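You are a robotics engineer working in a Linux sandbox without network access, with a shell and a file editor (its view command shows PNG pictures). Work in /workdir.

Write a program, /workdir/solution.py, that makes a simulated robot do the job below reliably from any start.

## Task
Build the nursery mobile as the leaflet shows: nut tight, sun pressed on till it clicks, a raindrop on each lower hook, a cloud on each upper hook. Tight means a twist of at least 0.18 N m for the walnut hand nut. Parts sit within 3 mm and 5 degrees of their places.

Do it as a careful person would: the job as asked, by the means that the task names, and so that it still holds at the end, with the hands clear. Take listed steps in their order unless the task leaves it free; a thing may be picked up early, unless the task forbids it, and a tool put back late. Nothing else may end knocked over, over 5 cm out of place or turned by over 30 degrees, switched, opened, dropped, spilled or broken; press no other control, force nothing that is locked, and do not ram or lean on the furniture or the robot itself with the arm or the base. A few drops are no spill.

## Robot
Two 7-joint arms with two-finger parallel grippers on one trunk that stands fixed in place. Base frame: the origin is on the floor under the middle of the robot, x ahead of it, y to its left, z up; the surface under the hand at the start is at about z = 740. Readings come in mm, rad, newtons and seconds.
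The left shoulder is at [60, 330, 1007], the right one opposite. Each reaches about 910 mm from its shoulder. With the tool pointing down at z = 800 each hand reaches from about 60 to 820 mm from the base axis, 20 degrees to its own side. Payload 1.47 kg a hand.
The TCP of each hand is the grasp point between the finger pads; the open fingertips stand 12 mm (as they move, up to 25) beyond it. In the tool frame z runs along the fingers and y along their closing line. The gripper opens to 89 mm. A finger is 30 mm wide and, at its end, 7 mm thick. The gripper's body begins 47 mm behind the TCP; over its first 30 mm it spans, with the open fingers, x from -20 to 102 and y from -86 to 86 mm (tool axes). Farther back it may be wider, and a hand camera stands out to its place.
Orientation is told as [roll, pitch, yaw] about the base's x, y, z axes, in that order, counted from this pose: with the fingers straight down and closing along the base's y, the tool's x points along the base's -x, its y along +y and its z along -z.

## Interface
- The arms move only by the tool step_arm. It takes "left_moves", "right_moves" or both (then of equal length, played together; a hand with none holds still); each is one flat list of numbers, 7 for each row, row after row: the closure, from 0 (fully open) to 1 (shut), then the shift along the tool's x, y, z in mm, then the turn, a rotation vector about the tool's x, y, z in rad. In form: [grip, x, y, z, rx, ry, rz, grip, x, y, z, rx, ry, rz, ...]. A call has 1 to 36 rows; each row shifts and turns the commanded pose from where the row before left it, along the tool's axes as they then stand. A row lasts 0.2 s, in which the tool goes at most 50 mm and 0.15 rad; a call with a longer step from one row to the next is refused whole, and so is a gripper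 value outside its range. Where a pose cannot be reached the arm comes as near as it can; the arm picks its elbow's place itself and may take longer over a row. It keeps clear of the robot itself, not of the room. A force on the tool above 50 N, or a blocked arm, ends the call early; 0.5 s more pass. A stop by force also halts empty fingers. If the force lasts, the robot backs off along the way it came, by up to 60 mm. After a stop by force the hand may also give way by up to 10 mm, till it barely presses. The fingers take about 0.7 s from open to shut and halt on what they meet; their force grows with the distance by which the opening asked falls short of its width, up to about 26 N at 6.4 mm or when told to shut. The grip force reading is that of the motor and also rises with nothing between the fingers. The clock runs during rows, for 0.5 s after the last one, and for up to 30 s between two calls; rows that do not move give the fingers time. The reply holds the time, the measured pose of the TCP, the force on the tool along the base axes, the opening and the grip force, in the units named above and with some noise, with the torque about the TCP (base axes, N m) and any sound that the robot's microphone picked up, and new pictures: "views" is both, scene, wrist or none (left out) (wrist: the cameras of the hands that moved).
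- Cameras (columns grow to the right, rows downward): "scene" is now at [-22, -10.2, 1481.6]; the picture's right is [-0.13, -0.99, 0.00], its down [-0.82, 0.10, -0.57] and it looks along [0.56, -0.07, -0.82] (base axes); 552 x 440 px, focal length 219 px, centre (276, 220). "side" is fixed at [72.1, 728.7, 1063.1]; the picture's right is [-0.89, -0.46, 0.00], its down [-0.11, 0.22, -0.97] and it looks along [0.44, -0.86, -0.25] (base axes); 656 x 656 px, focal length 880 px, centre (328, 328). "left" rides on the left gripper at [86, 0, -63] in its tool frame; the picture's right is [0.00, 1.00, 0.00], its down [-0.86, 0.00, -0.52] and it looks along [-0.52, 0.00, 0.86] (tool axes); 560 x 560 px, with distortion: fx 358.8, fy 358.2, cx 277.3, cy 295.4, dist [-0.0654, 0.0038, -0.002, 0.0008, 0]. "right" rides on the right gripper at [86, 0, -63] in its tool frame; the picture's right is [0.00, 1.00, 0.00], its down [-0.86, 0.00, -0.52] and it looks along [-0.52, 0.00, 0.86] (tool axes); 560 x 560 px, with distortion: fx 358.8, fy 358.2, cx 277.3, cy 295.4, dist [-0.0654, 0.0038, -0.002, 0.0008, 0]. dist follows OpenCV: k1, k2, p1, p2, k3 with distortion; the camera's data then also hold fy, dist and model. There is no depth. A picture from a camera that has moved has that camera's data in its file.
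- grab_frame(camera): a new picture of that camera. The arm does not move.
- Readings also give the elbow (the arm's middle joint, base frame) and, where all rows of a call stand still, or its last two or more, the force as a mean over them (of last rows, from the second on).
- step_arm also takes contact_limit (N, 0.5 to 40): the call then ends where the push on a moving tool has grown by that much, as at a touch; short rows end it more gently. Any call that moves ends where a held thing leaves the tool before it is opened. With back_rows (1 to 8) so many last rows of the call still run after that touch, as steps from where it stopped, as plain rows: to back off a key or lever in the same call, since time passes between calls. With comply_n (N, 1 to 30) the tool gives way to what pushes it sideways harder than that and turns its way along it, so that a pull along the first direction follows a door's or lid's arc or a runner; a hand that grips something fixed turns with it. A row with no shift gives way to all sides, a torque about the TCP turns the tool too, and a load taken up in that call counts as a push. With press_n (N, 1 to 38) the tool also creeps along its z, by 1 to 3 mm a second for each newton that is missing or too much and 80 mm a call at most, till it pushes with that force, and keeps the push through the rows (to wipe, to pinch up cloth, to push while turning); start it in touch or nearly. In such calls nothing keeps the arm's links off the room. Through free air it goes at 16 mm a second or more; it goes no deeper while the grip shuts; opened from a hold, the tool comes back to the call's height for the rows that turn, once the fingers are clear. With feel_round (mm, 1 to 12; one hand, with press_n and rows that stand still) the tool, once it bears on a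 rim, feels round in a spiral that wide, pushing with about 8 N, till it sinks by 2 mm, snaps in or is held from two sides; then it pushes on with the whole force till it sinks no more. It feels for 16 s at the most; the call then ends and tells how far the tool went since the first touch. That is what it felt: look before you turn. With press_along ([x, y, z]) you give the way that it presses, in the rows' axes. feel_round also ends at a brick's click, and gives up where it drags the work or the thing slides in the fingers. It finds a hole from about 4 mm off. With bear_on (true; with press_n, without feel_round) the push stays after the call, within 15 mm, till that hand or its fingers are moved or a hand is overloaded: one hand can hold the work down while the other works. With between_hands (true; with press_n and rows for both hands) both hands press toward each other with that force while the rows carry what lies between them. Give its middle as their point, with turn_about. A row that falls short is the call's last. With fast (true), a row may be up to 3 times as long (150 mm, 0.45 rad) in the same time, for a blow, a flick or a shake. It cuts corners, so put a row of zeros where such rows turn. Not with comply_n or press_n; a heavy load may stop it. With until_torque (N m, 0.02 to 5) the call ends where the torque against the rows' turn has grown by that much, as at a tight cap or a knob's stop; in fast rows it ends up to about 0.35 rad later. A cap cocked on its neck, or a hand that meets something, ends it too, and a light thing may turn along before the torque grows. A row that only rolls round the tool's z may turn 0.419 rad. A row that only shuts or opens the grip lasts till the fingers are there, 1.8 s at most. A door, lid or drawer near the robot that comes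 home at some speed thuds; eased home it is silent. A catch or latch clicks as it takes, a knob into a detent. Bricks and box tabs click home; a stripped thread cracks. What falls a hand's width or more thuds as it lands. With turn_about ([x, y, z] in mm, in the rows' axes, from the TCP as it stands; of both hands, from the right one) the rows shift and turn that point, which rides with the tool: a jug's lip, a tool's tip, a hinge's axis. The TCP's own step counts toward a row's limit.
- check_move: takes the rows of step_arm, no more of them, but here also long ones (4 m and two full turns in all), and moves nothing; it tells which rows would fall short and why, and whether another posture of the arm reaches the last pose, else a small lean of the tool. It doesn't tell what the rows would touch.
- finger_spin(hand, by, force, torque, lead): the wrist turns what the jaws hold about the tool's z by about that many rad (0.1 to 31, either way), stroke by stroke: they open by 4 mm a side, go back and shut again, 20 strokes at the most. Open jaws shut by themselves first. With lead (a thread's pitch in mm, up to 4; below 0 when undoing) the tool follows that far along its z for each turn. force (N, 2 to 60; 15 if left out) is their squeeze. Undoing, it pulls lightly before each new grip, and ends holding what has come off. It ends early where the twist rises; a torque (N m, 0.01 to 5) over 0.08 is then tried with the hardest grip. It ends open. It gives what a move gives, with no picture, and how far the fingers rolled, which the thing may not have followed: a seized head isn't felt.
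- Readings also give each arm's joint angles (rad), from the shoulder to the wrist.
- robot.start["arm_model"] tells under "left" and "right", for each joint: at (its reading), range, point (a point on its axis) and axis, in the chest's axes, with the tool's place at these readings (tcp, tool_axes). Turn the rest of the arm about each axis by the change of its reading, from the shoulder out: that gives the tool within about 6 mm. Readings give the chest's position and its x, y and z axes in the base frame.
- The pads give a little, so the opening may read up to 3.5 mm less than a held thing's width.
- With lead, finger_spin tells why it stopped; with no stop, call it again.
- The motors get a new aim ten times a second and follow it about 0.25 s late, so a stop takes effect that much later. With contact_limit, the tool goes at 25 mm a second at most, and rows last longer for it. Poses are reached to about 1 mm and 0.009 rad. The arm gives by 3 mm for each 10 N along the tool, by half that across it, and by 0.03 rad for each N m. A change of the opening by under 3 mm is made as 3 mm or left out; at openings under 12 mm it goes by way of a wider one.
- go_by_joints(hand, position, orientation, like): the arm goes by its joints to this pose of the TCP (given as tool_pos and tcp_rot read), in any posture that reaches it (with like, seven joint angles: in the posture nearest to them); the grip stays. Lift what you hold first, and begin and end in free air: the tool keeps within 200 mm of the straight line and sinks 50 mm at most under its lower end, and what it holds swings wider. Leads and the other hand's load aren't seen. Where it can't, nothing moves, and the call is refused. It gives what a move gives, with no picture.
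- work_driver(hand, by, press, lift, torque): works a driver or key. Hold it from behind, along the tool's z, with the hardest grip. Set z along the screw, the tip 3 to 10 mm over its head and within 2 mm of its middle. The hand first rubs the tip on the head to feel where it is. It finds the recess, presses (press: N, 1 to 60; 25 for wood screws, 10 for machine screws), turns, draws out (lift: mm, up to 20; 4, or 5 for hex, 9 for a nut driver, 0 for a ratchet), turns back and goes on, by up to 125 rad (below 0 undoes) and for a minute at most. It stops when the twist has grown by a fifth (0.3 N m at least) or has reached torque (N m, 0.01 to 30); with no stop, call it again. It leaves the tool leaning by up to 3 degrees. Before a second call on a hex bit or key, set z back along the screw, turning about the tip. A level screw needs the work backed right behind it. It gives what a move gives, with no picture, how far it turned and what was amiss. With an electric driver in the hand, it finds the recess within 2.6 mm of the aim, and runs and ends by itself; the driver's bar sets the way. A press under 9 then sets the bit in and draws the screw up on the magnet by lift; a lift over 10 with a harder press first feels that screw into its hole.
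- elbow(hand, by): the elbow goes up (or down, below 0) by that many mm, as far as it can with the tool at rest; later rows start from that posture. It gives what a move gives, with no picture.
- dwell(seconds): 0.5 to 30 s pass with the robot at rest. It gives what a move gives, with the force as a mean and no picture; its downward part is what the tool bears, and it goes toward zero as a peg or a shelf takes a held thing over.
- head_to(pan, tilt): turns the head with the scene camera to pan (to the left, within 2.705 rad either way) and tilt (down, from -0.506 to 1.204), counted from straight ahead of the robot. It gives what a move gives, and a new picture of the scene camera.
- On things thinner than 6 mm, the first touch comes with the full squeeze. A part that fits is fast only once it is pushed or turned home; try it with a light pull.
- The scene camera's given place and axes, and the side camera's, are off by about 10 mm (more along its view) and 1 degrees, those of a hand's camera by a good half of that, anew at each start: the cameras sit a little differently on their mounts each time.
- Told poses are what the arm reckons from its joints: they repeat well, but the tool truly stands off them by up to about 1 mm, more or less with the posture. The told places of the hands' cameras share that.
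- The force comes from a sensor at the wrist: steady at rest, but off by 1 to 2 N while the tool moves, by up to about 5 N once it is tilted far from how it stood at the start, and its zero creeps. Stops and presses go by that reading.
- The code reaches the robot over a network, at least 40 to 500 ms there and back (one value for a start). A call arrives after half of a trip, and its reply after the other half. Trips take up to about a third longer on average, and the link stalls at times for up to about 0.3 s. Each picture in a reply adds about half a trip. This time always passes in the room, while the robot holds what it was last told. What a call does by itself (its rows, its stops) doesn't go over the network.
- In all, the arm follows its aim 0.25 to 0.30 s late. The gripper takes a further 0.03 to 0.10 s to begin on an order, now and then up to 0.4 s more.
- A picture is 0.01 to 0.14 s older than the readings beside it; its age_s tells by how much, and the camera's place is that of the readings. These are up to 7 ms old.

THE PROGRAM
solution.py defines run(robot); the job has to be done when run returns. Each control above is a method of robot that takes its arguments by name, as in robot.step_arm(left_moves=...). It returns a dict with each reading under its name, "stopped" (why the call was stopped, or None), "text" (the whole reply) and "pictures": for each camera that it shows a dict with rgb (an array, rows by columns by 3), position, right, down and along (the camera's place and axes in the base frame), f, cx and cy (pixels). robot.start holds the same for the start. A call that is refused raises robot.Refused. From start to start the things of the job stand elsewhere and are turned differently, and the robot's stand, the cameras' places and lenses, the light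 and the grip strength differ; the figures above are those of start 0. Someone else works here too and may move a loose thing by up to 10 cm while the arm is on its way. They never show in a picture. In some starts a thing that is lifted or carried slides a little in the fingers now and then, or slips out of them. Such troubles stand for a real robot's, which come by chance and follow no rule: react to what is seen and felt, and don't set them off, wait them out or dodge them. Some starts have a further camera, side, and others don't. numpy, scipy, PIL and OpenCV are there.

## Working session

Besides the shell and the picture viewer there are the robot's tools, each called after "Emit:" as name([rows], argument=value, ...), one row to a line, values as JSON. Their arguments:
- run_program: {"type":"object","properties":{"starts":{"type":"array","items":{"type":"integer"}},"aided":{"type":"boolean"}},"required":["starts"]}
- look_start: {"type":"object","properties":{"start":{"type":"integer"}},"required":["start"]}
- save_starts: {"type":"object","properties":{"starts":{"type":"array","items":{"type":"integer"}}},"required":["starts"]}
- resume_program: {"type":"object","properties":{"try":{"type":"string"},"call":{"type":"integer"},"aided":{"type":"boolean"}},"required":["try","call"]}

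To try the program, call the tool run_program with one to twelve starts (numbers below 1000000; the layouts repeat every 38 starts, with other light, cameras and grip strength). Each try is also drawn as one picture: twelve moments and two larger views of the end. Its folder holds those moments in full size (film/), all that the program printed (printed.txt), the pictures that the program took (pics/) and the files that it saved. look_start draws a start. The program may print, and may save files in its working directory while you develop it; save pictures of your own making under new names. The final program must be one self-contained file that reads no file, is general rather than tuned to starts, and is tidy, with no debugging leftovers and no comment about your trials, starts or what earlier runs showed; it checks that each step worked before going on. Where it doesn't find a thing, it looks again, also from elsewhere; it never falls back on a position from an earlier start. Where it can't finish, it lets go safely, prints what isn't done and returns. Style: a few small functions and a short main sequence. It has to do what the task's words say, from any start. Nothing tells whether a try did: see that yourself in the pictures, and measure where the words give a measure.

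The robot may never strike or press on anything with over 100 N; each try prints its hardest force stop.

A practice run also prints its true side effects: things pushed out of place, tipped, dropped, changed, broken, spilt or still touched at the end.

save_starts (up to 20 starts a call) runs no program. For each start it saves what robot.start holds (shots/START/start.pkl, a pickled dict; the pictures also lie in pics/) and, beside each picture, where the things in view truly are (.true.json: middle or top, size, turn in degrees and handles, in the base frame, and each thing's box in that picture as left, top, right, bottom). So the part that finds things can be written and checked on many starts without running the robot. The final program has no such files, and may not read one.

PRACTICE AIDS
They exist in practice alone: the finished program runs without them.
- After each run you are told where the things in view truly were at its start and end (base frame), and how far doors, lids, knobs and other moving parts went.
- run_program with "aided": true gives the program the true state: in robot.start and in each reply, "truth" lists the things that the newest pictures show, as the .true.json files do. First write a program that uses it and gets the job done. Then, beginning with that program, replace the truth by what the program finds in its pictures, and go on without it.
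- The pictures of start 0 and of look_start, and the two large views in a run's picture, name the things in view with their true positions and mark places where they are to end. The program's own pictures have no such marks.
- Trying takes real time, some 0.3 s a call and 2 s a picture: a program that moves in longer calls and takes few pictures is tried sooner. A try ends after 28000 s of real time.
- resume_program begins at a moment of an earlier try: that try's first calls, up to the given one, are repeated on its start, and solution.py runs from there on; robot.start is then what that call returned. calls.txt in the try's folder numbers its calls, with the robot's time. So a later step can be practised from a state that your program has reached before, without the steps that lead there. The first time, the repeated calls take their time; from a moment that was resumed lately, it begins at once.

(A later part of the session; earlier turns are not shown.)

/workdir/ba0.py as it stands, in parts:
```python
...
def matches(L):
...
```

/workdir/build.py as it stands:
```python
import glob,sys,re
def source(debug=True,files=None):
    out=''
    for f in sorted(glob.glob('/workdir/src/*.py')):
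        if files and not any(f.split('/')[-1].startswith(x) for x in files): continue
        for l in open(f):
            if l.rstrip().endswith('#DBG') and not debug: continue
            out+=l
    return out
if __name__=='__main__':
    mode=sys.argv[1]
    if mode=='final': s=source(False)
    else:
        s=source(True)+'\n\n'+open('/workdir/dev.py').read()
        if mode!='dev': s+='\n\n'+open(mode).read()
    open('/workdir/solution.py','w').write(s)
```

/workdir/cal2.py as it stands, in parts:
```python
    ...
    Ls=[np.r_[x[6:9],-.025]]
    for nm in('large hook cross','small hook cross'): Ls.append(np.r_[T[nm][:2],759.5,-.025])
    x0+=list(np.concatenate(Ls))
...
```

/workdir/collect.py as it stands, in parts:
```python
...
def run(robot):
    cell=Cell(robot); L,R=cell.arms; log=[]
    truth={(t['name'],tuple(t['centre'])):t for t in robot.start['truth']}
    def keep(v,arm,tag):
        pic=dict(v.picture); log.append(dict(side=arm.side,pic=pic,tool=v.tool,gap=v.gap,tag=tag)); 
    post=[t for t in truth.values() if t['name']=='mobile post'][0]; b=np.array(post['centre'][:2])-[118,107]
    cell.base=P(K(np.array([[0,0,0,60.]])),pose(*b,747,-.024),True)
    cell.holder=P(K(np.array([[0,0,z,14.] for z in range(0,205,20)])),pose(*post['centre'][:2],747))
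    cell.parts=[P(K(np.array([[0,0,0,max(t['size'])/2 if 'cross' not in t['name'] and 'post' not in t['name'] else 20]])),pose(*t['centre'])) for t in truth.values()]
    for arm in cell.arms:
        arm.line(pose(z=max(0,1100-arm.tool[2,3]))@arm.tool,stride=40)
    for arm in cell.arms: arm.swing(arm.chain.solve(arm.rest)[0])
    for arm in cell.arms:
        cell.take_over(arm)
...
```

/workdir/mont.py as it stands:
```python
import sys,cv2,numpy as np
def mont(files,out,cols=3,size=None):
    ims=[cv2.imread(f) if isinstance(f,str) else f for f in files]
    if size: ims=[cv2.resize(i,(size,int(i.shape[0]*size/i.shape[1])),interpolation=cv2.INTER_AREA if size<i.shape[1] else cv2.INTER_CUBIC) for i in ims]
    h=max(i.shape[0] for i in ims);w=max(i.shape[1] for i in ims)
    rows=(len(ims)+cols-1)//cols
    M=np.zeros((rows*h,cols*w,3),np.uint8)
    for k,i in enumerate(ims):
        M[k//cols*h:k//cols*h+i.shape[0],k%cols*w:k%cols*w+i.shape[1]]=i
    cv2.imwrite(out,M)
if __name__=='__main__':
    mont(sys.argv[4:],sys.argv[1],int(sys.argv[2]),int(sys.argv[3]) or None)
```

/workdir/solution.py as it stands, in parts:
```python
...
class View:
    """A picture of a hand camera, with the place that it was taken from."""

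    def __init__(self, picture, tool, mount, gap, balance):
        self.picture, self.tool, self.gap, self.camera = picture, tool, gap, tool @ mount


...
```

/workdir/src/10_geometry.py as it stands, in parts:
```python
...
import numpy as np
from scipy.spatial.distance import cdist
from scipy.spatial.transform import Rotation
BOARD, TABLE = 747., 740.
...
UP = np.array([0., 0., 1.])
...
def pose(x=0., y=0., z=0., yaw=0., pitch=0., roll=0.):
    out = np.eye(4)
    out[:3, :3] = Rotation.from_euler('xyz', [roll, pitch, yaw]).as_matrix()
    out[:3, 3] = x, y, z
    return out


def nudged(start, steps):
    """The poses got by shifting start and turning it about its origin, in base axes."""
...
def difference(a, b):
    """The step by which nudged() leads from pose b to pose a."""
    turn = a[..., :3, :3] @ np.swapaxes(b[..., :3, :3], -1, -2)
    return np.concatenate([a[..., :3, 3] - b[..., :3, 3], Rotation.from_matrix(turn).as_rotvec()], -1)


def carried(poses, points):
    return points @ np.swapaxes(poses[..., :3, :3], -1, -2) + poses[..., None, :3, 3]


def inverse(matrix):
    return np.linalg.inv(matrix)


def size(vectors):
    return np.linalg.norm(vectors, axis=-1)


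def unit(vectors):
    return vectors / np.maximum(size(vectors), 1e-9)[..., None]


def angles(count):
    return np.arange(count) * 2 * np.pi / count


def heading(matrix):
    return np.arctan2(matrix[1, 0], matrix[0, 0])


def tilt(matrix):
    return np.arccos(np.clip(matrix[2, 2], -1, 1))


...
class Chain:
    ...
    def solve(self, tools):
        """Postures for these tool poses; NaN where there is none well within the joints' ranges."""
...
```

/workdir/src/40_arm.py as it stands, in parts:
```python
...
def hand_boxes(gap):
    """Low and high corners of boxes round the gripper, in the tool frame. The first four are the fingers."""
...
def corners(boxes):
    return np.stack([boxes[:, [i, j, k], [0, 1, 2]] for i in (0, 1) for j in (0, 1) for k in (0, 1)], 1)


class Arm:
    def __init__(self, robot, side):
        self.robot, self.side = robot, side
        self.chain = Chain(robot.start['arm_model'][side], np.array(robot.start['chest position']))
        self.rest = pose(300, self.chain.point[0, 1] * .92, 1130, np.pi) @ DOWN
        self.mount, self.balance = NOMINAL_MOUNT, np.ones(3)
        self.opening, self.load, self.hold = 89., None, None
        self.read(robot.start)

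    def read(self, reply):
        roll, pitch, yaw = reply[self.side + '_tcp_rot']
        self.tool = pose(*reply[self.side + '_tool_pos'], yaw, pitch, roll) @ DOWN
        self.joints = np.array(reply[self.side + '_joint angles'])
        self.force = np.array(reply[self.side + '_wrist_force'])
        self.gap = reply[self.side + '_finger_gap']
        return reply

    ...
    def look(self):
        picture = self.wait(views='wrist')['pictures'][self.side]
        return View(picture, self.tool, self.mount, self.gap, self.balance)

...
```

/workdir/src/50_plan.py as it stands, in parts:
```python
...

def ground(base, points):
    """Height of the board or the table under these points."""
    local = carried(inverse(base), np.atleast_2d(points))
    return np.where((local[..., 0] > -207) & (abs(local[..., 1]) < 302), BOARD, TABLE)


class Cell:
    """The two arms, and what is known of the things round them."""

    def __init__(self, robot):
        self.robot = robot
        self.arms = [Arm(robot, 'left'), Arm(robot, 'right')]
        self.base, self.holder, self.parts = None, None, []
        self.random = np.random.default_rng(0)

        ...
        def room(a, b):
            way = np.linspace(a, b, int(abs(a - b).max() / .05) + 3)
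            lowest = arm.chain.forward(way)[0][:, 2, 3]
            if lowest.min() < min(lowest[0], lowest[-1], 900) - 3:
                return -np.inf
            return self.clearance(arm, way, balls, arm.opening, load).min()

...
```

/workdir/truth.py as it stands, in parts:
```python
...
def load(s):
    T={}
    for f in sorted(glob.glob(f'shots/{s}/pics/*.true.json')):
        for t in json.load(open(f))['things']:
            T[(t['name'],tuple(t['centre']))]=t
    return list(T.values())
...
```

View /workdir/v/a.png

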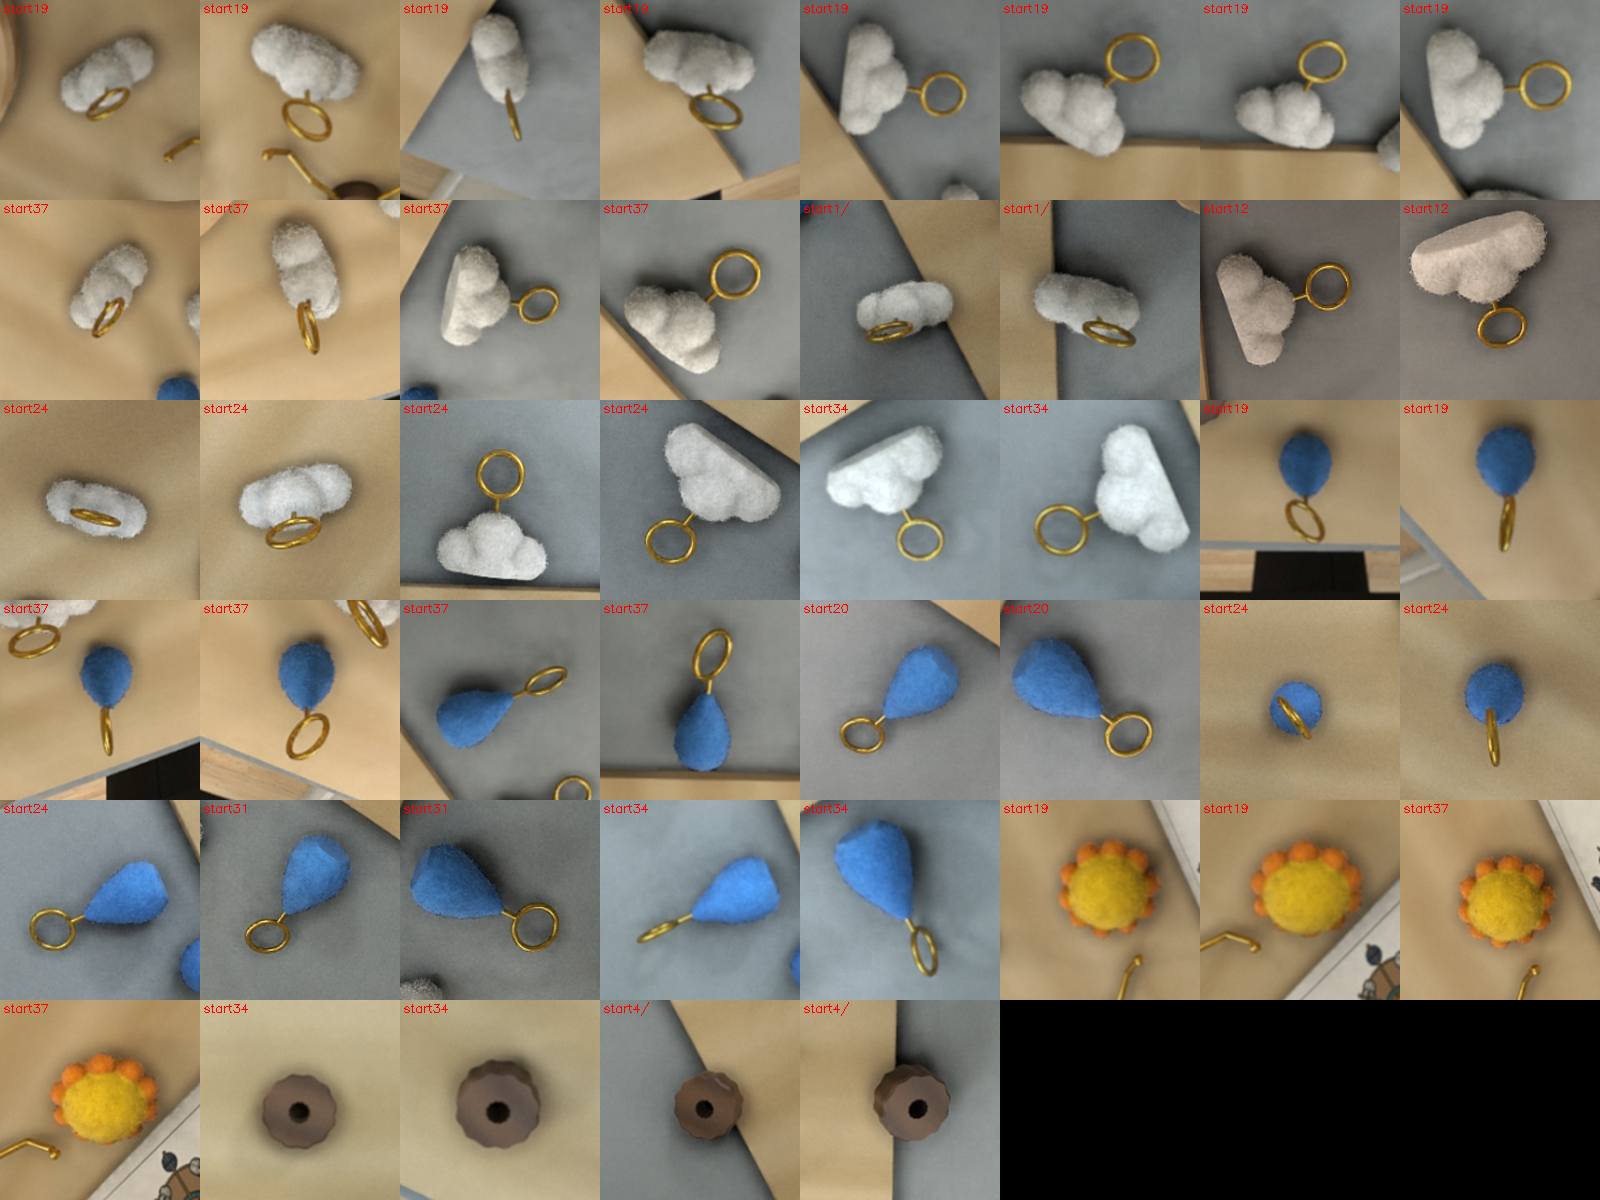

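```bash
cd /workdir/src && cat > 20_camera.py <<'EOF'


# ---------------------------------------------------------------- fitting shapes to pictures

NOMINAL_MOUNT = pose(86, 0, -63, np.pi / 2, 0, np.radians(-31.13))


class Shape:
    """Probes on a thing's outline: rows of point, tangent, radius, colour weights and a flag.

    A probe's edge lies its radius off the point, across the tangent as the camera sees it. The colour weights
    make the inside brighter than the outside. Flagged probes count only on the silhouette of their convex hull.
    """

    def __init__(self, *probes):
        self.probes = np.vstack(probes)
        self.point, self.tangent, self.colour = self.probes[:, :3], self.probes[:, 3:6], self.probes[:, 7:10]
        self.radius, self.convex = self.probes[:, 6], self.probes[:, 10] > 0
        self.balls = np.unique(self.probes[:, [0, 1, 2, 6]].round(2), axis=0)
        self.hull = np.unique(self.probes[self.convex][:, [0, 1, 2, 6]].round(2), axis=0)


class View:
    """A picture of a hand camera, with the place that it was taken from."""

    def __init__(self, picture, tool, mount, gap):
        self.picture, self.tool, self.gap, self.camera = picture, tool, gap, tool @ mount
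        self.eye = self.camera[:3, 3]
        self.image = cv2.GaussianBlur(picture['rgb'].astype(np.float32), (0, 0), .7) + 8
        self.free = np.zeros(self.image.shape[:2], np.uint8)
        self.free[5:-5, 5:-5] = 1
        for box in corners(hand_boxes(gap)[:4]):
            cv2.fillConvexPoly(self.free, cv2.convexHull(self.pixels(carried(tool, box)).astype(np.int32)), 0)

    def pixels(self, points):
        local = (points - self.eye) @ self.camera[:3, :3]
        depth = np.maximum(local[..., 2], .6 * size(local[..., :2]) + 1)
        x, y, lens = local[..., 0] / depth, local[..., 1] / depth, self.picture
        k1, k2, p1, p2, k3 = lens['dist']
        r = x * x + y * y
        gain = 1 + r * (k1 + r * (k2 + r * k3))
        return np.stack([lens['cx'] + lens['f'] * (x * gain + 2 * p1 * x * y + p2 * (r + 2 * x * x)),
                         lens['cy'] + lens['fy'] * (y * gain + p1 * (r + 2 * y * y) + 2 * p2 * x * y)], -1)

    def sample(self, pixels, layer=None):
        layer = self.image if layer is None else layer
        return cv2.remap(layer, pixels.astype(np.float32), None, cv2.INTER_LINEAR,
                         borderMode=cv2.BORDER_REPLICATE)

    def shows(self, point):
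        return self.sample(self.pixels(point)[None, None], self.free)[0, 0] > 0

    def outline(self, shape, poses):
        """For each pose and probe: its pixel, the pixels per mm outward, and whether it can be seen."""
        points = carried(poses, shape.point)
        normals = unit(np.cross(points - self.eye, shape.tangent @ np.swapaxes(poses[:, :3, :3], 1, 2)))
        edge = points + shape.radius[:, None] * normals
        spots = self.pixels(edge)
        seen = self.sample(spots, self.free) > 0
        if len(shape.hull):
            own = (normals[:, shape.convex] @ poses[:, :3, :3]).astype(np.float32)
            farthest = (own @ shape.hull[:, :3].T.astype(np.float32) + shape.hull[:, 3].astype(np.float32)).max(2)
            seen[:, shape.convex] &= (own * shape.point[shape.convex]).sum(2) + shape.radius[shape.convex] > farthest - .3
        return spots, self.pixels(edge + normals) - spots, seen

    def contrast(self, shape, poses, width):
        """For each pose and probe: how clearly there is an edge of the right colour, and whether it can be seen."""
        spots, outward, seen = self.outline(shape, poses)
        width = np.maximum(width, 1.8 / size(outward))
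        depth = np.where(shape.radius > 0, np.minimum(shape.radius, width), width)
        inside = self.sample(spots - outward * depth[..., None])
        outside = self.sample(spots + outward * width[..., None])
        return np.tanh(4 * ((inside - outside) / (inside + outside) * shape.colour).sum(2)) * seen, seen

    def edges(self, spots, normals, colours, reach):
        """How far along its normal each probe's nearest clear edge lies, in pixels, and how clear it is."""
        along = np.arange(-reach - 3, reach + 3.01, .25)
        line = spots[:, None] + along[:, None] * normals[:, None]
        sideways = normals[:, None, ::-1] * [1.5, -1.5]
        strip = self.sample(line) + self.sample(line + sideways) + self.sample(line - sideways)
        level = (strip / strip.mean(1, keepdims=True) * colours[:, None]).sum(2)
        slope = -4 * gaussian_filter1d(level, 2.5, axis=1, order=1)
        best, row = np.argmax((slope * np.exp(-.5 * (along / reach) ** 2))[:, 12:-12], 1) + 12, np.arange(len(spots))
        for _ in range(4):
            best += np.argmax([slope[row, best + step] for step in (-1, 0, 1)], 0) - 1
        before, peak, after = (slope[row, best + step] for step in (-1, 0, 1))
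        return along[best] + np.clip((before - after) / np.minimum(before - 2 * peak + after, -1e-6), -2, 2) / 8, peak


def match(sights, poses, width=1.):
    """How well the shapes lie on edges in their views, from 0 to 1, for each pose."""
    poses = np.reshape(poses, (-1, 4, 4))
    values, seen = zip(*(view.contrast(shape, poses, width) for view, shape in sights))
    return np.hstack(values).sum(1) / (np.hstack(seen).sum(1) + 4)


def stirred(start, frame, steps):
    """The poses got by moving start along and about the axes of a frame."""
    return frame @ nudged(np.eye(4), steps) @ inverse(frame) @ start


def refine(sights, start, frame, freedom, reaches=(5, 3, 2, 1.5)):
    """The pose near start that puts the probes on the edges. Freedom: how far it may move in the frame's axes."""
    small = np.array([.1, .1, .1, .001, .001, .001])
    total, hold = np.zeros(6), 1 / np.array(freedom) ** 2
    for reach in reaches:
        poses, rows = stirred(start, frame, total + np.vstack([np.zeros(6), np.diag(small)])), []
        for view, shape in sights:
            spots, outward, seen = view.outline(shape, poses)
            normals = unit(outward[0])
            offset, clear = view.edges(spots[0], normals, shape.colour, reach)
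            slopes = ((spots[1:] - spots[0]) * normals).sum(2).T / small
            rows.append(np.column_stack([slopes, offset, np.clip(clear * 12 - .3, 0, 1) * seen[0]]))
        slopes, offset, trust = np.hsplit(np.vstack(rows), [6, 7])
        step = np.zeros(6)
        for _ in range(5):
            weighted = slopes * trust / (1 + ((offset - slopes @ step[:, None]) / (reach / 2)) ** 2) / reach
            step = np.linalg.solve(weighted.T @ slopes + np.diag(hold), weighted.T @ offset[:, 0] - hold * total)
        total += step
    return stirred(start, frame, total)[0]


def explore(sights, guesses, pivot, spread, widths=(3., 2., 1.3)):
    """The best pose bred from the guesses, by shifting them and turning them about a point of the shape."""
    random, poses = np.random.default_rng(0), np.reshape(guesses, (-1, 4, 4))
    for turn, width in enumerate(widths):
        parents = poses[np.arange(max(len(poses), 400)) % len(poses)]
        frames = np.tile(np.eye(4), (len(parents), 1, 1))
        frames[:, :3, 3] = carried(parents, np.array([pivot]))[:, 0]
        steps = random.normal(size=(len(parents), 6)) * spread * .5 ** turn
        steps[:len(poses)] = 0
        poses = stirred(parents, frames, steps)
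        poses = poses[np.argsort(-match(sights, poses, width))[:16]]
    return poses[0]
EOF
sed -i 's/^from scipy.spatial.distance import cdist/from scipy.ndimage import gaussian_filter1d\nfrom scipy.spatial.distance import cdist/' 10_geometry.py
cat > 30_shapes.py <<'EOF'


# ---------------------------------------------------------------- what the things look like

BRASS, YELLOW, BLUE, WHITE = (.8, .8, -1.6), (.6, .4, -1), (-1, 0, 1), (0, 0, 1.4)
TEAL, RED, DARK, STEEL = (-1, 1, 0), (1, -1, 0), (-.5, -.5, -.5), (-2, 0, 2)


def probes(points, tangents, radius, colour, convex=False):
    points, tangents = np.broadcast_arrays(np.atleast_2d(points), tangents)
    return np.column_stack([points, unit(tangents), np.tile([radius, *colour, convex], (len(points), 1))])


def edge(start, end, count, colour, radius=0., convex=False):
    share = (np.arange(count)[:, None] + .5) / count
    return probes(np.multiply(start, 1 - share) + np.multiply(end, share), np.subtract(end, start), radius, colour, convex)


def rod(start, end, radius, count, colour, convex=False):
    return np.vstack([edge(a, b, count, colour, radius, convex) for a, b in ((start, end), (end, start))])


def circle(radius, height, colour, count=20, convex=False):
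    c, s = np.cos(angles(count)), np.sin(angles(count))
    return probes(np.column_stack([radius * c, radius * s, 0 * c + height]), np.column_stack([-s, c, 0 * c]),
                  0, colour, convex)


def square(width, height, colour, count=3, convex=False):
    points = np.array([[1, 1, 0], [-1, 1, 0], [-1, -1, 0], [1, -1, 0]]) * width / 2 + height * UP
    return np.vstack([edge(points[i - 1], points[i], count, colour, convex=convex) for i in range(4)])


def ball(centre, radius, colour, count=24):
    height = np.linspace(-1, 1, count + 2)[1:-1]
    around, flat = np.arange(count) * 2.39996, np.sqrt(1 - height ** 2)
    return probes(centre, np.column_stack([flat * np.cos(around), flat * np.sin(around), height]), radius, colour, True)


def cylinder(radius, low, high, colour, count=20):
    return np.vstack([circle(radius, low, colour, count, True), circle(radius, high, colour, count, True),
                      -circle(radius, low, colour, count, True) * np.array([-1] * 3 + [1] * 3 + [-1] * 5)])


def moved(where, rows):
    return np.column_stack([carried(where, rows[:, :3]), rows[:, 3:6] @ where[:3, :3].T, rows[:, 6:]])
EOF
python - <<'EOF'
s=open('/workdir/src/30_shapes.py').read()
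a=s.index('def cylinder'); 
s=s[:a]+'''def moved(where, rows):
    return np.column_stack([carried(where, rows[:, :3]), rows[:, 3:6] @ where[:3, :3].T, rows[:, 6:]])


def cylinder(radius, height, colour, count=20):
    rims = np.vstack([circle(radius, side * height / 2, colour, count, True) for side in (-1, 1)])
    middle = pose(z=height / 2)
    return np.vstack([moved(middle, rims), moved(middle @ pose(roll=np.pi), rims)])


def eye(height):
    ring = circle(9.3, 0, BRASS, 14)
    ring[:, 6] = 1.15
    return np.vstack([moved(pose(z=height, roll=side * np.pi / 2), ring) for side in (-1, 1)])


def hooks(hollow, yaw):
    """Four wires, each with a dip at this distance from the middle and a ball beyond it."""
    bends = [(19, 0, 11), (hollow - 18, 0, 11), (hollow, 0, 3), (hollow + 12, 0, 11)]
    wire = np.vstack([rod(a, b, 1.7, count, BRASS) for a, b, count in zip(bends, bends[1:], (4, 2, 2))]
                     + [ball((hollow + 15, 0, 15.5), 2.7, BRASS, 6) * np.r_[np.ones(10), 0]])
    return np.vstack([moved(pose(yaw=yaw + turn), wire) for turn in angles(4)])


def fingers(gap):
    """The edges of both fingers that the hand camera sees against the room."""
    lines = [((15.6, 2.8, -1.8), (15.6, 6.2, -1.8), 3), ((15.6, 6.9, -3.5), (15.6, 6.9, -14 if gap > 30 else -10), 5),
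             ((-10, 0, -.7), (11, 0, -.7), 6), ((-14.8, 0, -33), (-14.8, 0, -7), 8)]
    if gap < 50:
        lines.append(((7.9, 13.8, -15), (7.9, 13.8, -29), 5))
    shift, mirror = np.array([0, gap / 2, np.sqrt(55.45 ** 2 - (gap / 2 - 8.96) ** 2) - 30.45]), np.array([1, -1, 1])
    return Shape(*(edge(b + shift, a + shift, count, DARK) for a, b, count in lines),
                 *(edge((a + shift) * mirror, (b + shift) * mirror, count, DARK) for a, b, count in lines))
'''
open('/workdir/src/30_shapes.py','w').write(s)
s=open('/workdir/src/40_arm.py').read()
s=s.replace("self.mount, self.balance = NOMINAL_MOUNT, np.ones(3)","self.mount = NOMINAL_MOUNT").replace(", self.gap, self.balance)",", self.gap)")
open('/workdir/src/40_arm.py','w').write(s)
EOF
cd /workdir; cat > off.py <<'EOF'
import build,pickle,glob,time,sys
from mont import mont
exec(build.source())
np.set_printoptions(precision=2,suppress=True,linewidth=170)
def draw(v,sights_poses,box=None,f=3,pad=18,out=None):
    P=[]
    for sh,T in sights_poses:
        s,o,seen=v.outline(sh,T[None]); P.append(np.c_[s[0],unit(o[0])][seen[0]])
    P=np.vstack(P)
    if box is None:
        if not len(P): return np.zeros((out or 100,out or 100,3),np.uint8)
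        c=(P[:,:2].min(0)+P[:,:2].max(0))/2; h=min(279,np.ptp(P[:,:2],axis=0).max()/2+pad); c=np.clip(c,h,559-h); box=np.r_[c-h,c+h].astype(int)
    if out: f=out/(box[2]-box[0])
    im=cv2.resize(np.ascontiguousarray(v.picture['rgb'][box[1]:box[3],box[0]:box[2],::-1]),None,fx=f,fy=f,interpolation=cv2.INTER_CUBIC)
    for x,y,nx,ny in P:
        a=(np.array([x,y])-box[:2]+.5)*f-.5; t=np.array([-ny,nx])*3
        cv2.line(im,tuple(((a-t)*16).astype(int).tolist()),tuple(((a+t)*16).astype(int).tolist()),(255,0,255),1,cv2.LINE_AA,4)
    return cv2.resize(im,(out,out)) if out else im
def label(im,t): cv2.putText(im,t,(3,12),0,.42,(0,0,255),1); return im
LOGS=sorted(glob.glob('/workdir/runs/02[01]*/log.pkl'))
EOF
cat > t1.py <<'EOF'
from off import *
def calibrate(views):
    sights=[]
    for v in views:
        v=View(v.picture,np.eye(4),NOMINAL_MOUNT,v.gap); v.free[5:-5,5:-5]=1; sights.append((v,fingers(v.gap)))
    grid=np.arange(-12,13,3)
    e=explore(sights,[pose(x,y,z) for x in grid for y in grid for z in grid],(0,0,0),[1.5,1.5,1.5,.008,.008,.008],(3,2,1.2,.8))
    f=refine(sights,e,np.eye(4),[8,8,8,.03,.03,.03],(6,4,3,2,1.5,1.5))
    return inverse(f)@NOMINAL_MOUNT,sights,f,e
if __name__=='__main__':
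  ims=[];M={}
  for f in LOGS:
    D=pickle.load(open(f,'rb'))
    for side in('left','right'):
        V=[View(l['pic'],l['tool'],NOMINAL_MOUNT,l['gap']) for l in D['log'] if l['tag']=='cal' and l['side']==side]
        t=time.time(); m,S,fit,e=calibrate(V); M[f,side]=m
        print(f[14:25],side,difference(m,NOMINAL_MOUNT)*[1,1,1,100,100,100],match(S,e,.6),match(S,fit,.6),round(time.time()-t,2))
        ims.append(draw(S[2][0],[(S[2][1],fit)],[100,320,460,560],1.1))
  mont(ims,'v/a.png',4); pickle.dump(M,open('mounts.pkl','wb'))
EOF
python t1.py
```

```text
020_start19 left [-1.37 -4.17 -2.17 -0.41 -0.82  1.74] [0.97] [0.97] 0.28
020_start19 right [-6.17 -1.56 -2.83  0.34  0.4  -0.46] [0.91] [0.92] 0.21
020_start37 left [-3.8  -1.27  2.1  -1.21 -0.27 -0.31] [0.96] [0.96] 0.24
020_start37 right [ 1.03 -1.73 -6.13  0.29 -0.06 -0.4 ] [0.91] [0.92] 0.16
021_start1/ left [-0.02  0.59  1.16  0.87  0.83  0.29] [0.93] [0.94] 0.14
021_start1/ right [ 5.76  1.9  -0.41 -0.01  0.51  0.34] [0.91] [0.91] 0.16
021_start12 left [ 2.43  0.77 -4.89 -0.76 -1.39 -0.51] [0.92] [0.93] 0.16
021_start12 right [-3.36  3.74  5.99  0.14 -1.41 -0.23] [0.91] [0.91] 0.17
021_start20 left [ 0.66  1.27  9.37  0.11 -0.09  0.08] [0.88] [0.9] 0.16
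021_start20 right [-0.29  3.25  6.03 -0.22 -0.67 -0.37] [0.92] [0.94] 0.15
021_start24 left [-3.02  5.15  7.17  0.08  0.06 -0.97] [0.86] [0.85] 0.17
021_start24 right [ 0.9   2.47  5.01  0.37  0.2  -0.43] [0.89] [0.92] 0.16
021_start31 left [-5.58 -2.86 -4.11  1.    0.01 -0.06] [0.92] [0.92] 0.15
021_start31 right [-2.63  2.43  4.73 -0.31 -0.42 -0.35] [0.9] [0.91] 0.16
021_start34 left [-1.14  2.84  1.46  0.12  0.32 -0.63] [0.87] [0.9] 0.16
021_start34 right [-3.7   1.18 11.49  0.1   0.41  0.6 ] [0.9] [0.9] 0.17
021_start4/ left [-7.92 -2.49 11.93  0.73 -0.93 -0.14] [0.91] [0.91] 0.16
021_start4/ right [ 2.07 -4.81 -9.3  -0.41  0.68 -0.22] [0.89] [0.93] 0.16
```

View /workdir/v/a.png

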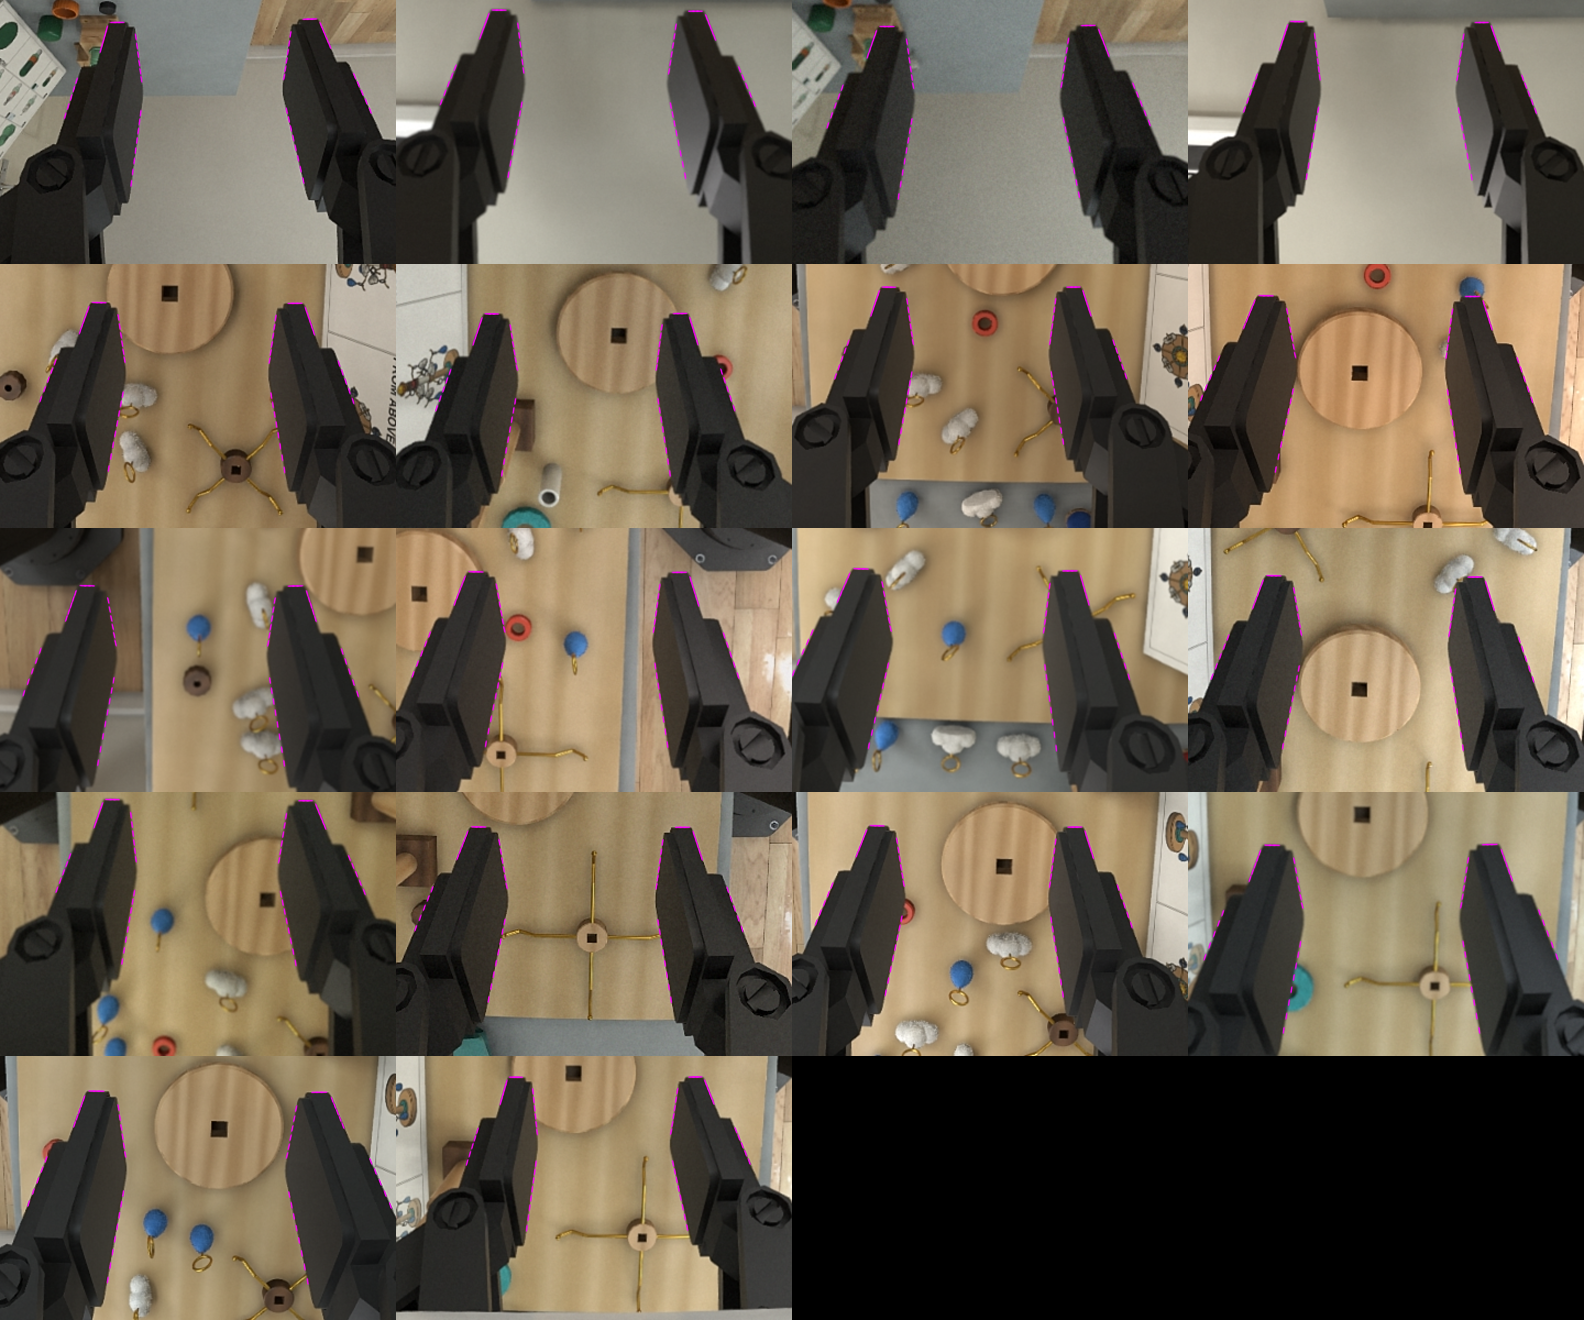

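```bash
cd /workdir/src && cat >> 30_shapes.py <<'EOF'


def block(width, low, high, colour, count=3):
    """An upright square bar."""
    rims = np.vstack([square(width, side * (high - low) / 2, colour, count, True) for side in (-1, 1)])
    sides = [rod((x, y, low), (x, y, high), 0, count, colour, True) for x in (-width / 2, width / 2) for y in (-width / 2, width / 2)]
    middle = pose(z=(low + high) / 2)
    return np.vstack([moved(middle, rims), moved(middle @ pose(roll=np.pi), rims), *sides])


@dataclass(eq=False)
class Kind:
    """A sort of thing. Its spot (colour, radius, height) is the patch that gives it away from afar."""
    name: str
    shape: Shape
    spot: tuple
    symmetry: int = 0
    count: int = 1


STUD = np.vstack([rod((0, 0, 184), (0, 0, 205), 3.8, 4, STEEL), circle(3.4, 207, STEEL, 10)])
BASE = Kind('base', Shape(square(16.2, 24, DARK, 6), circle(60, 24, (2, -2, 0), 16)), (DARK, 8, 24), 4)
HOLDER = Kind('holder', Shape(block(50, 0, 20, DARK)), (DARK, 25, 15), 4)
POST = Kind('post', Shape(STUD, rod((0, 0, 25), (0, 0, 98), 12, 5, DARK), rod((0, 0, 104), (0, 0, 179), 5.5, 6, DARK)),
            (DARK, 12, 12), 4)
TEAL_RING = Kind('teal ring', Shape(cylinder(29, 10, TEAL, 28)), (TEAL, 29, 6))
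LARGE_CROSS = Kind('large cross', Shape(hooks(80, 0), square(11.5, 14, DARK, 4)), (DARK, 6, 14), 4)
SLEEVE = Kind('sleeve', Shape(cylinder(11, 44, WHITE), rod((0, 0, 2), (0, 0, 42), 11, 4, WHITE), circle(7.7, 44, DARK, 14)),
              (WHITE, 11, 22))
SMALL_CROSS = Kind('small cross', Shape(hooks(58, np.pi / 4), square(11.5, 14, DARK, 3), cylinder(17, 14, DARK)),
                   (DARK, 17, 8), 4)
RED_RING = Kind('red ring', Shape(cylinder(14, 10, RED, 24)), (RED, 14, 6))
NUT = Kind('nut', Shape(cylinder(14.6, 14, DARK, 24), circle(4.2, 14, DARK, 12)), (DARK, 15, 8))
SUN = Kind('sun', Shape(ball((0, 0, 13), 17, YELLOW, 30), *(ball((17 * np.cos(a), 17 * np.sin(a), 11), 5, YELLOW, 12)
                                                           for a in angles(12))), (YELLOW, 21, 14))
DROP = Kind('raindrop', Shape(ball((0, 0, 11), 12.5, BLUE, 36), ball((0, 0, 34), 3.5, BLUE, 12), eye(53),
                              rod((0, 0, 39), (0, 0, 43), 1, 1, BRASS)), (BLUE, 13, 12), 2, 4)
CLOUD = Kind('cloud', Shape(ball((-14.5, 0, 9), 9.5, WHITE, 24), ball((14.5, 0, 9), 9.5, WHITE, 24),
                            ball((0, 0, 17.5), 11, WHITE, 36), eye(44), rod((0, 0, 30), (0, 0, 34), 1, 1, BRASS)),
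             (WHITE, 14, 12), 2, 4)
LOOSE = [DROP, CLOUD, TEAL_RING, RED_RING, SUN, HOLDER, LARGE_CROSS, SMALL_CROSS, SLEEVE, NUT]


@dataclass(eq=False)
class Part:
    kind: Kind
    pose: np.ndarray = None
    mounted: bool = False
EOF
cat > 35_find.py <<'EOF'


# ---------------------------------------------------------------- finding things

def patches(views, kind, area, level):
    """Places in the area (a grid of points) that stand out from their surroundings as this kind's spot would."""
    colour, radius, height = kind.spot
    points, responses = area + (level + height) * UP, []
    for view in views:
        pixels = view.pixels(points)
        shade = np.log(view.sample(pixels)) @ np.float32(colour)
        free = view.sample(pixels, view.free).astype(np.float32)
        near, wide = ([cv2.GaussianBlur(layer, (0, 0), sigma) for layer in (shade * free, free)]
                      for sigma in (radius / 4, radius))
        response = near[0] / (near[1] + 1e-6) - wide[0] / (wide[1] + 1e-6)
        steep = unit(view.eye - points)[..., 2] > .6
        responses.append(np.ma.masked_array(response, (near[1] < .8) | ~steep))
    response = np.ma.median(responses, 0).filled(0).astype(np.float32)
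    peaks = (response == cv2.dilate(response, np.ones((11, 11)))) & (response > .05)
    return points[peaks][np.argsort(-response[peaks])]


def best_views(views, point, count=3):
    showing = [view for view in views if view.shows(point)]
    return sorted(showing, key=lambda view: size(view.eye - point) / max(unit(view.eye - point)[2], .1))[:count]


def locate(views, kind, point, base):
    """The pose of a thing of this kind whose spot is near the point, and how well it matches."""
    sights = [(view, kind.shape) for view in best_views(views, point)]
    if not sights:
        return None, 0.
    height = kind.spot[2]
    floor = pose(point[0], point[1], BOARD if base is None else ground(base, point)[0])
    yaws = angles(8 * kind.symmetry)[:8] if kind.symmetry else [0.]
    upright = np.array([floor @ pose(x, y, yaw=yaw) for x in (-4, 0, 4) for y in (-4, 0, 4) for yaw in yaws])
    turn = .05 if kind.symmetry else 1e-4
    trials = [(upright, [2, 2, 0, 0, 0, turn], [6, 6, .4, .003, .003, turn * 4])]
    if base is not None and abs(abs(carried(inverse(base), point[None])[0, 1]) - 310) < 35:
        trials.append((upright, [2, 2, 3, .2, .2, turn], [6, 6, 4, .2, .2, turn * 4]))
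    if kind.count > 1:
        lying = [floor @ pose(z=11.5, yaw=yaw) @ pose(pitch=1.7) @ pose(z=-height, yaw=roll)
                 for yaw in angles(32) for roll in (np.pi / 2 + angles(8)[:4 if kind is DROP else 1])]
        trials.append((lying, [2.5, 2.5, .5, .1, .1, .1], [6, 6, 1.5, .2, .2, .2]))
    results = []
    for rank, (guesses, spread, freedom) in enumerate(trials):
        rough = explore(sights, guesses, height * UP, spread)
        fine = refine(sights, rough, pose(*carried(rough, height * UP[None])[0]), freedom)
        results.append((fine, match(sights, fine)[0] - .04 * (rank > 0)))
    return max(results, key=lambda result: result[1])


def grid(frame, xs, ys):
    x, y = np.meshgrid(np.arange(*xs, 2.), np.arange(*ys, 2.))
    return carried(frame, np.stack([x, y, 0 * x], -1)) * [1, 1, 0]


def ground(base, points):
    """Height of the board or the table under these points."""
    local = carried(inverse(base), np.atleast_2d(points))
    return np.where((local[..., 0] > -207) & (abs(local[..., 1]) < 302), BOARD, TABLE)
EOF
python - <<'EOF'
s=open('/workdir/src/50_plan.py').read()
a=s.index('def ground');b=s.index('class Cell')
open('/workdir/src/50_plan.py','w').write(s[:a]+s[b:])
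EOF
cd /workdir; cat > t2.py <<'EOF'
from off import *
M=pickle.load(open('mounts.pkl','rb'))
NAMES={'blue felt raindrop':DROP,'white felt cloud':CLOUD,'teal felt ring':TEAL_RING,'red spacer ring':RED_RING,'yellow felt sun':SUN,'mobile post':HOLDER,'large hook cross':LARGE_CROSS,'small hook cross':SMALL_CROSS,'white spacer sleeve':SLEEVE,'walnut hand nut':NUT}
def views(f,D,tags): return [View(l['pic'],l['tool'],M[f,l['side']],l['gap']) for l in D['log'] if tags(l)]
if __name__=='__main__':
  ims=[]
  for f in LOGS[int(sys.argv[1]):int(sys.argv[2])]:
    D=pickle.load(open(f,'rb')); t0=time.time()
    V=views(f,D,lambda l:l['tag']=='cal' and l['gap']>80)
    res=[locate(V,BASE,p,None) for p in patches(V,BASE,grid(np.eye(4),(330,700),(-160,240)),BOARD)[:6]]
    res.sort(key=lambda r:-r[1]); B=res[0][0]
    print(f[14:25],'base',B[:2,3]-D['base'],(heading(B)+.7)%(np.pi/2)-.7,np.array([r[1] for r in res]))
    B=pose(*D['base'],747,-.024)
    V+=views(f,D,lambda l:l['tag']=='survey')
    A=grid(B,(-240,220),(-420,320))
    for n,k in NAMES.items():
        P=patches(V,k,A,BOARD); L=carried(inverse(B),P)
        P=P[~(((L[:,0]>165)&(abs(L[:,1])<225))|((L[:,0]>75)&(L[:,1]<-315)))][:k.count+6]
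        res=[locate(V,k,p,B) for p in P]
        T=[t for t in D['truth'] if t['name']==n]; out=[];false=[];hit=set()
        for i,(T1,s) in sorted(enumerate(res),key=lambda r:-r[1][1]):
            if T1 is None: continue
            c=carried(T1,np.array([[0,0,T[0]['size'][2]/2]]))[0]; j=np.argmin([size(c[:2]-t['centre'][:2]) for t in T]); t=T[j]; e=c-t['centre']
            if size(e[:2])<15 and j not in hit:
                hit.add(j); per=360/max(k.symmetry,1)
                out.append(f"#{i} {s:.2f} e{e[0]:.1f},{e[1]:.1f}"+(f" y{(np.degrees(heading(T1))-t['yaw']+per/2)%per-per/2:.0f}" if k.symmetry else '')+(f" t{np.degrees(tilt(T1)):.0f}/{t['tilt']}" if t['tilt'] or tilt(T1)>.05 else ''))
                v=best_views(V,c)[0]; ims.append(label(draw(v,[(k.shape,T1)],out=190,pad=8),f'{s:.2f}'))
            elif size(e[:2])>30: false.append(s)
        print('  ',k.name,'|'.join(out),'MISSED'*(len(T)-len(hit)),'false %.2f'%max(false+[0]))
    print('   time',time.time()-t0)
  mont(ims[:48],'v/a.png',8)
EOF
python t2.py 2 5
```

```text
021_start1/ base [224.2   30.62] -0.033690733218796565 [0.4  0.31 0.26 0.25 0.24 0.15]
   raindrop #3 0.78 e0.4,1.0 y-0|#0 0.75 e0.9,1.3 y0|#4 0.70 e0.6,0.6 y1|#8 0.68 e0.5,0.8 y1  false 0.20
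   cloud #8 0.73 e-0.1,1.2 y-1 MISSEDMISSEDMISSED false 0.17
   teal ring #0 0.73 e-0.9,-0.9  false 0.16
   red ring #0 0.61 e-0.8,0.3  false 0.26
   sun #0 0.69 e1.5,0.6  false 0.17
   holder  MISSED false 0.23
   large cross #5 0.87 e-1.5,-0.2 y-0  false 0.17
   small cross  MISSED false 0.12
   sleeve  MISSED false 0.16
   nut  MISSED false 0.49
   time 21.811014890670776
021_start12 base [225.32  35.21] 0.6018903471174142 [0.39 0.25 0.24 0.21 0.2  0.06]
   raindrop #0 0.79 e0.1,1.2 y1|#4 0.78 e0.9,1.8 y1|#1 0.72 e-0.3,0.0 y-0|#7 0.67 e1.5,1.5 y-0  false 0.20
   cloud #5 0.75 e1.0,1.6 y-1|#0 0.70 e0.9,1.2 y1|#1 0.64 e0.3,1.2 y1 MISSED false 0.19
   teal ring #0 0.76 e-1.2,0.0  false 0.18
   red ring #0 0.69 e-0.1,1.4  false 0.27
   sun #0 0.53 e-0.6,0.6  false 0.14
   holder  MISSED false 0.34
   large cross #4 0.86 e-1.7,-0.1 y-0  false 0.39
   small cross  MISSED false 0.07
   sleeve  MISSED false 0.17
   nut  MISSED false 0.40
   time 21.3017737865448
021_start20 base [  72.34 -199.21] 0.45688665978937704 [0.3  0.27 0.24 0.24 0.17 0.04]
   raindrop #0 0.82 e1.5,1.6 y-0|#2 0.77 e1.4,1.3 y-0|#1 0.71 e1.3,1.1 y-0|#7 0.63 e1.6,0.9 y-7 t100/102  false 0.24
   cloud #0 0.73 e2.0,0.6 y0|#3 0.71 e1.8,1.7 y0|#1 0.66 e1.6,1.6 y0|#2 0.57 e1.6,1.5 y-0  false 0.19
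   teal ring #0 0.69 e0.8,1.1  false 0.16
   red ring #0 0.67 e1.3,0.8  false 0.23
   sun #0 0.55 e1.6,1.7  false 0.14
   holder  MISSED false 0.30
   large cross  MISSED false 0.35
   small cross  MISSED false 0.10
   sleeve  MISSED false 0.25
   nut  MISSED false 0.45
   time 22.34508752822876
```

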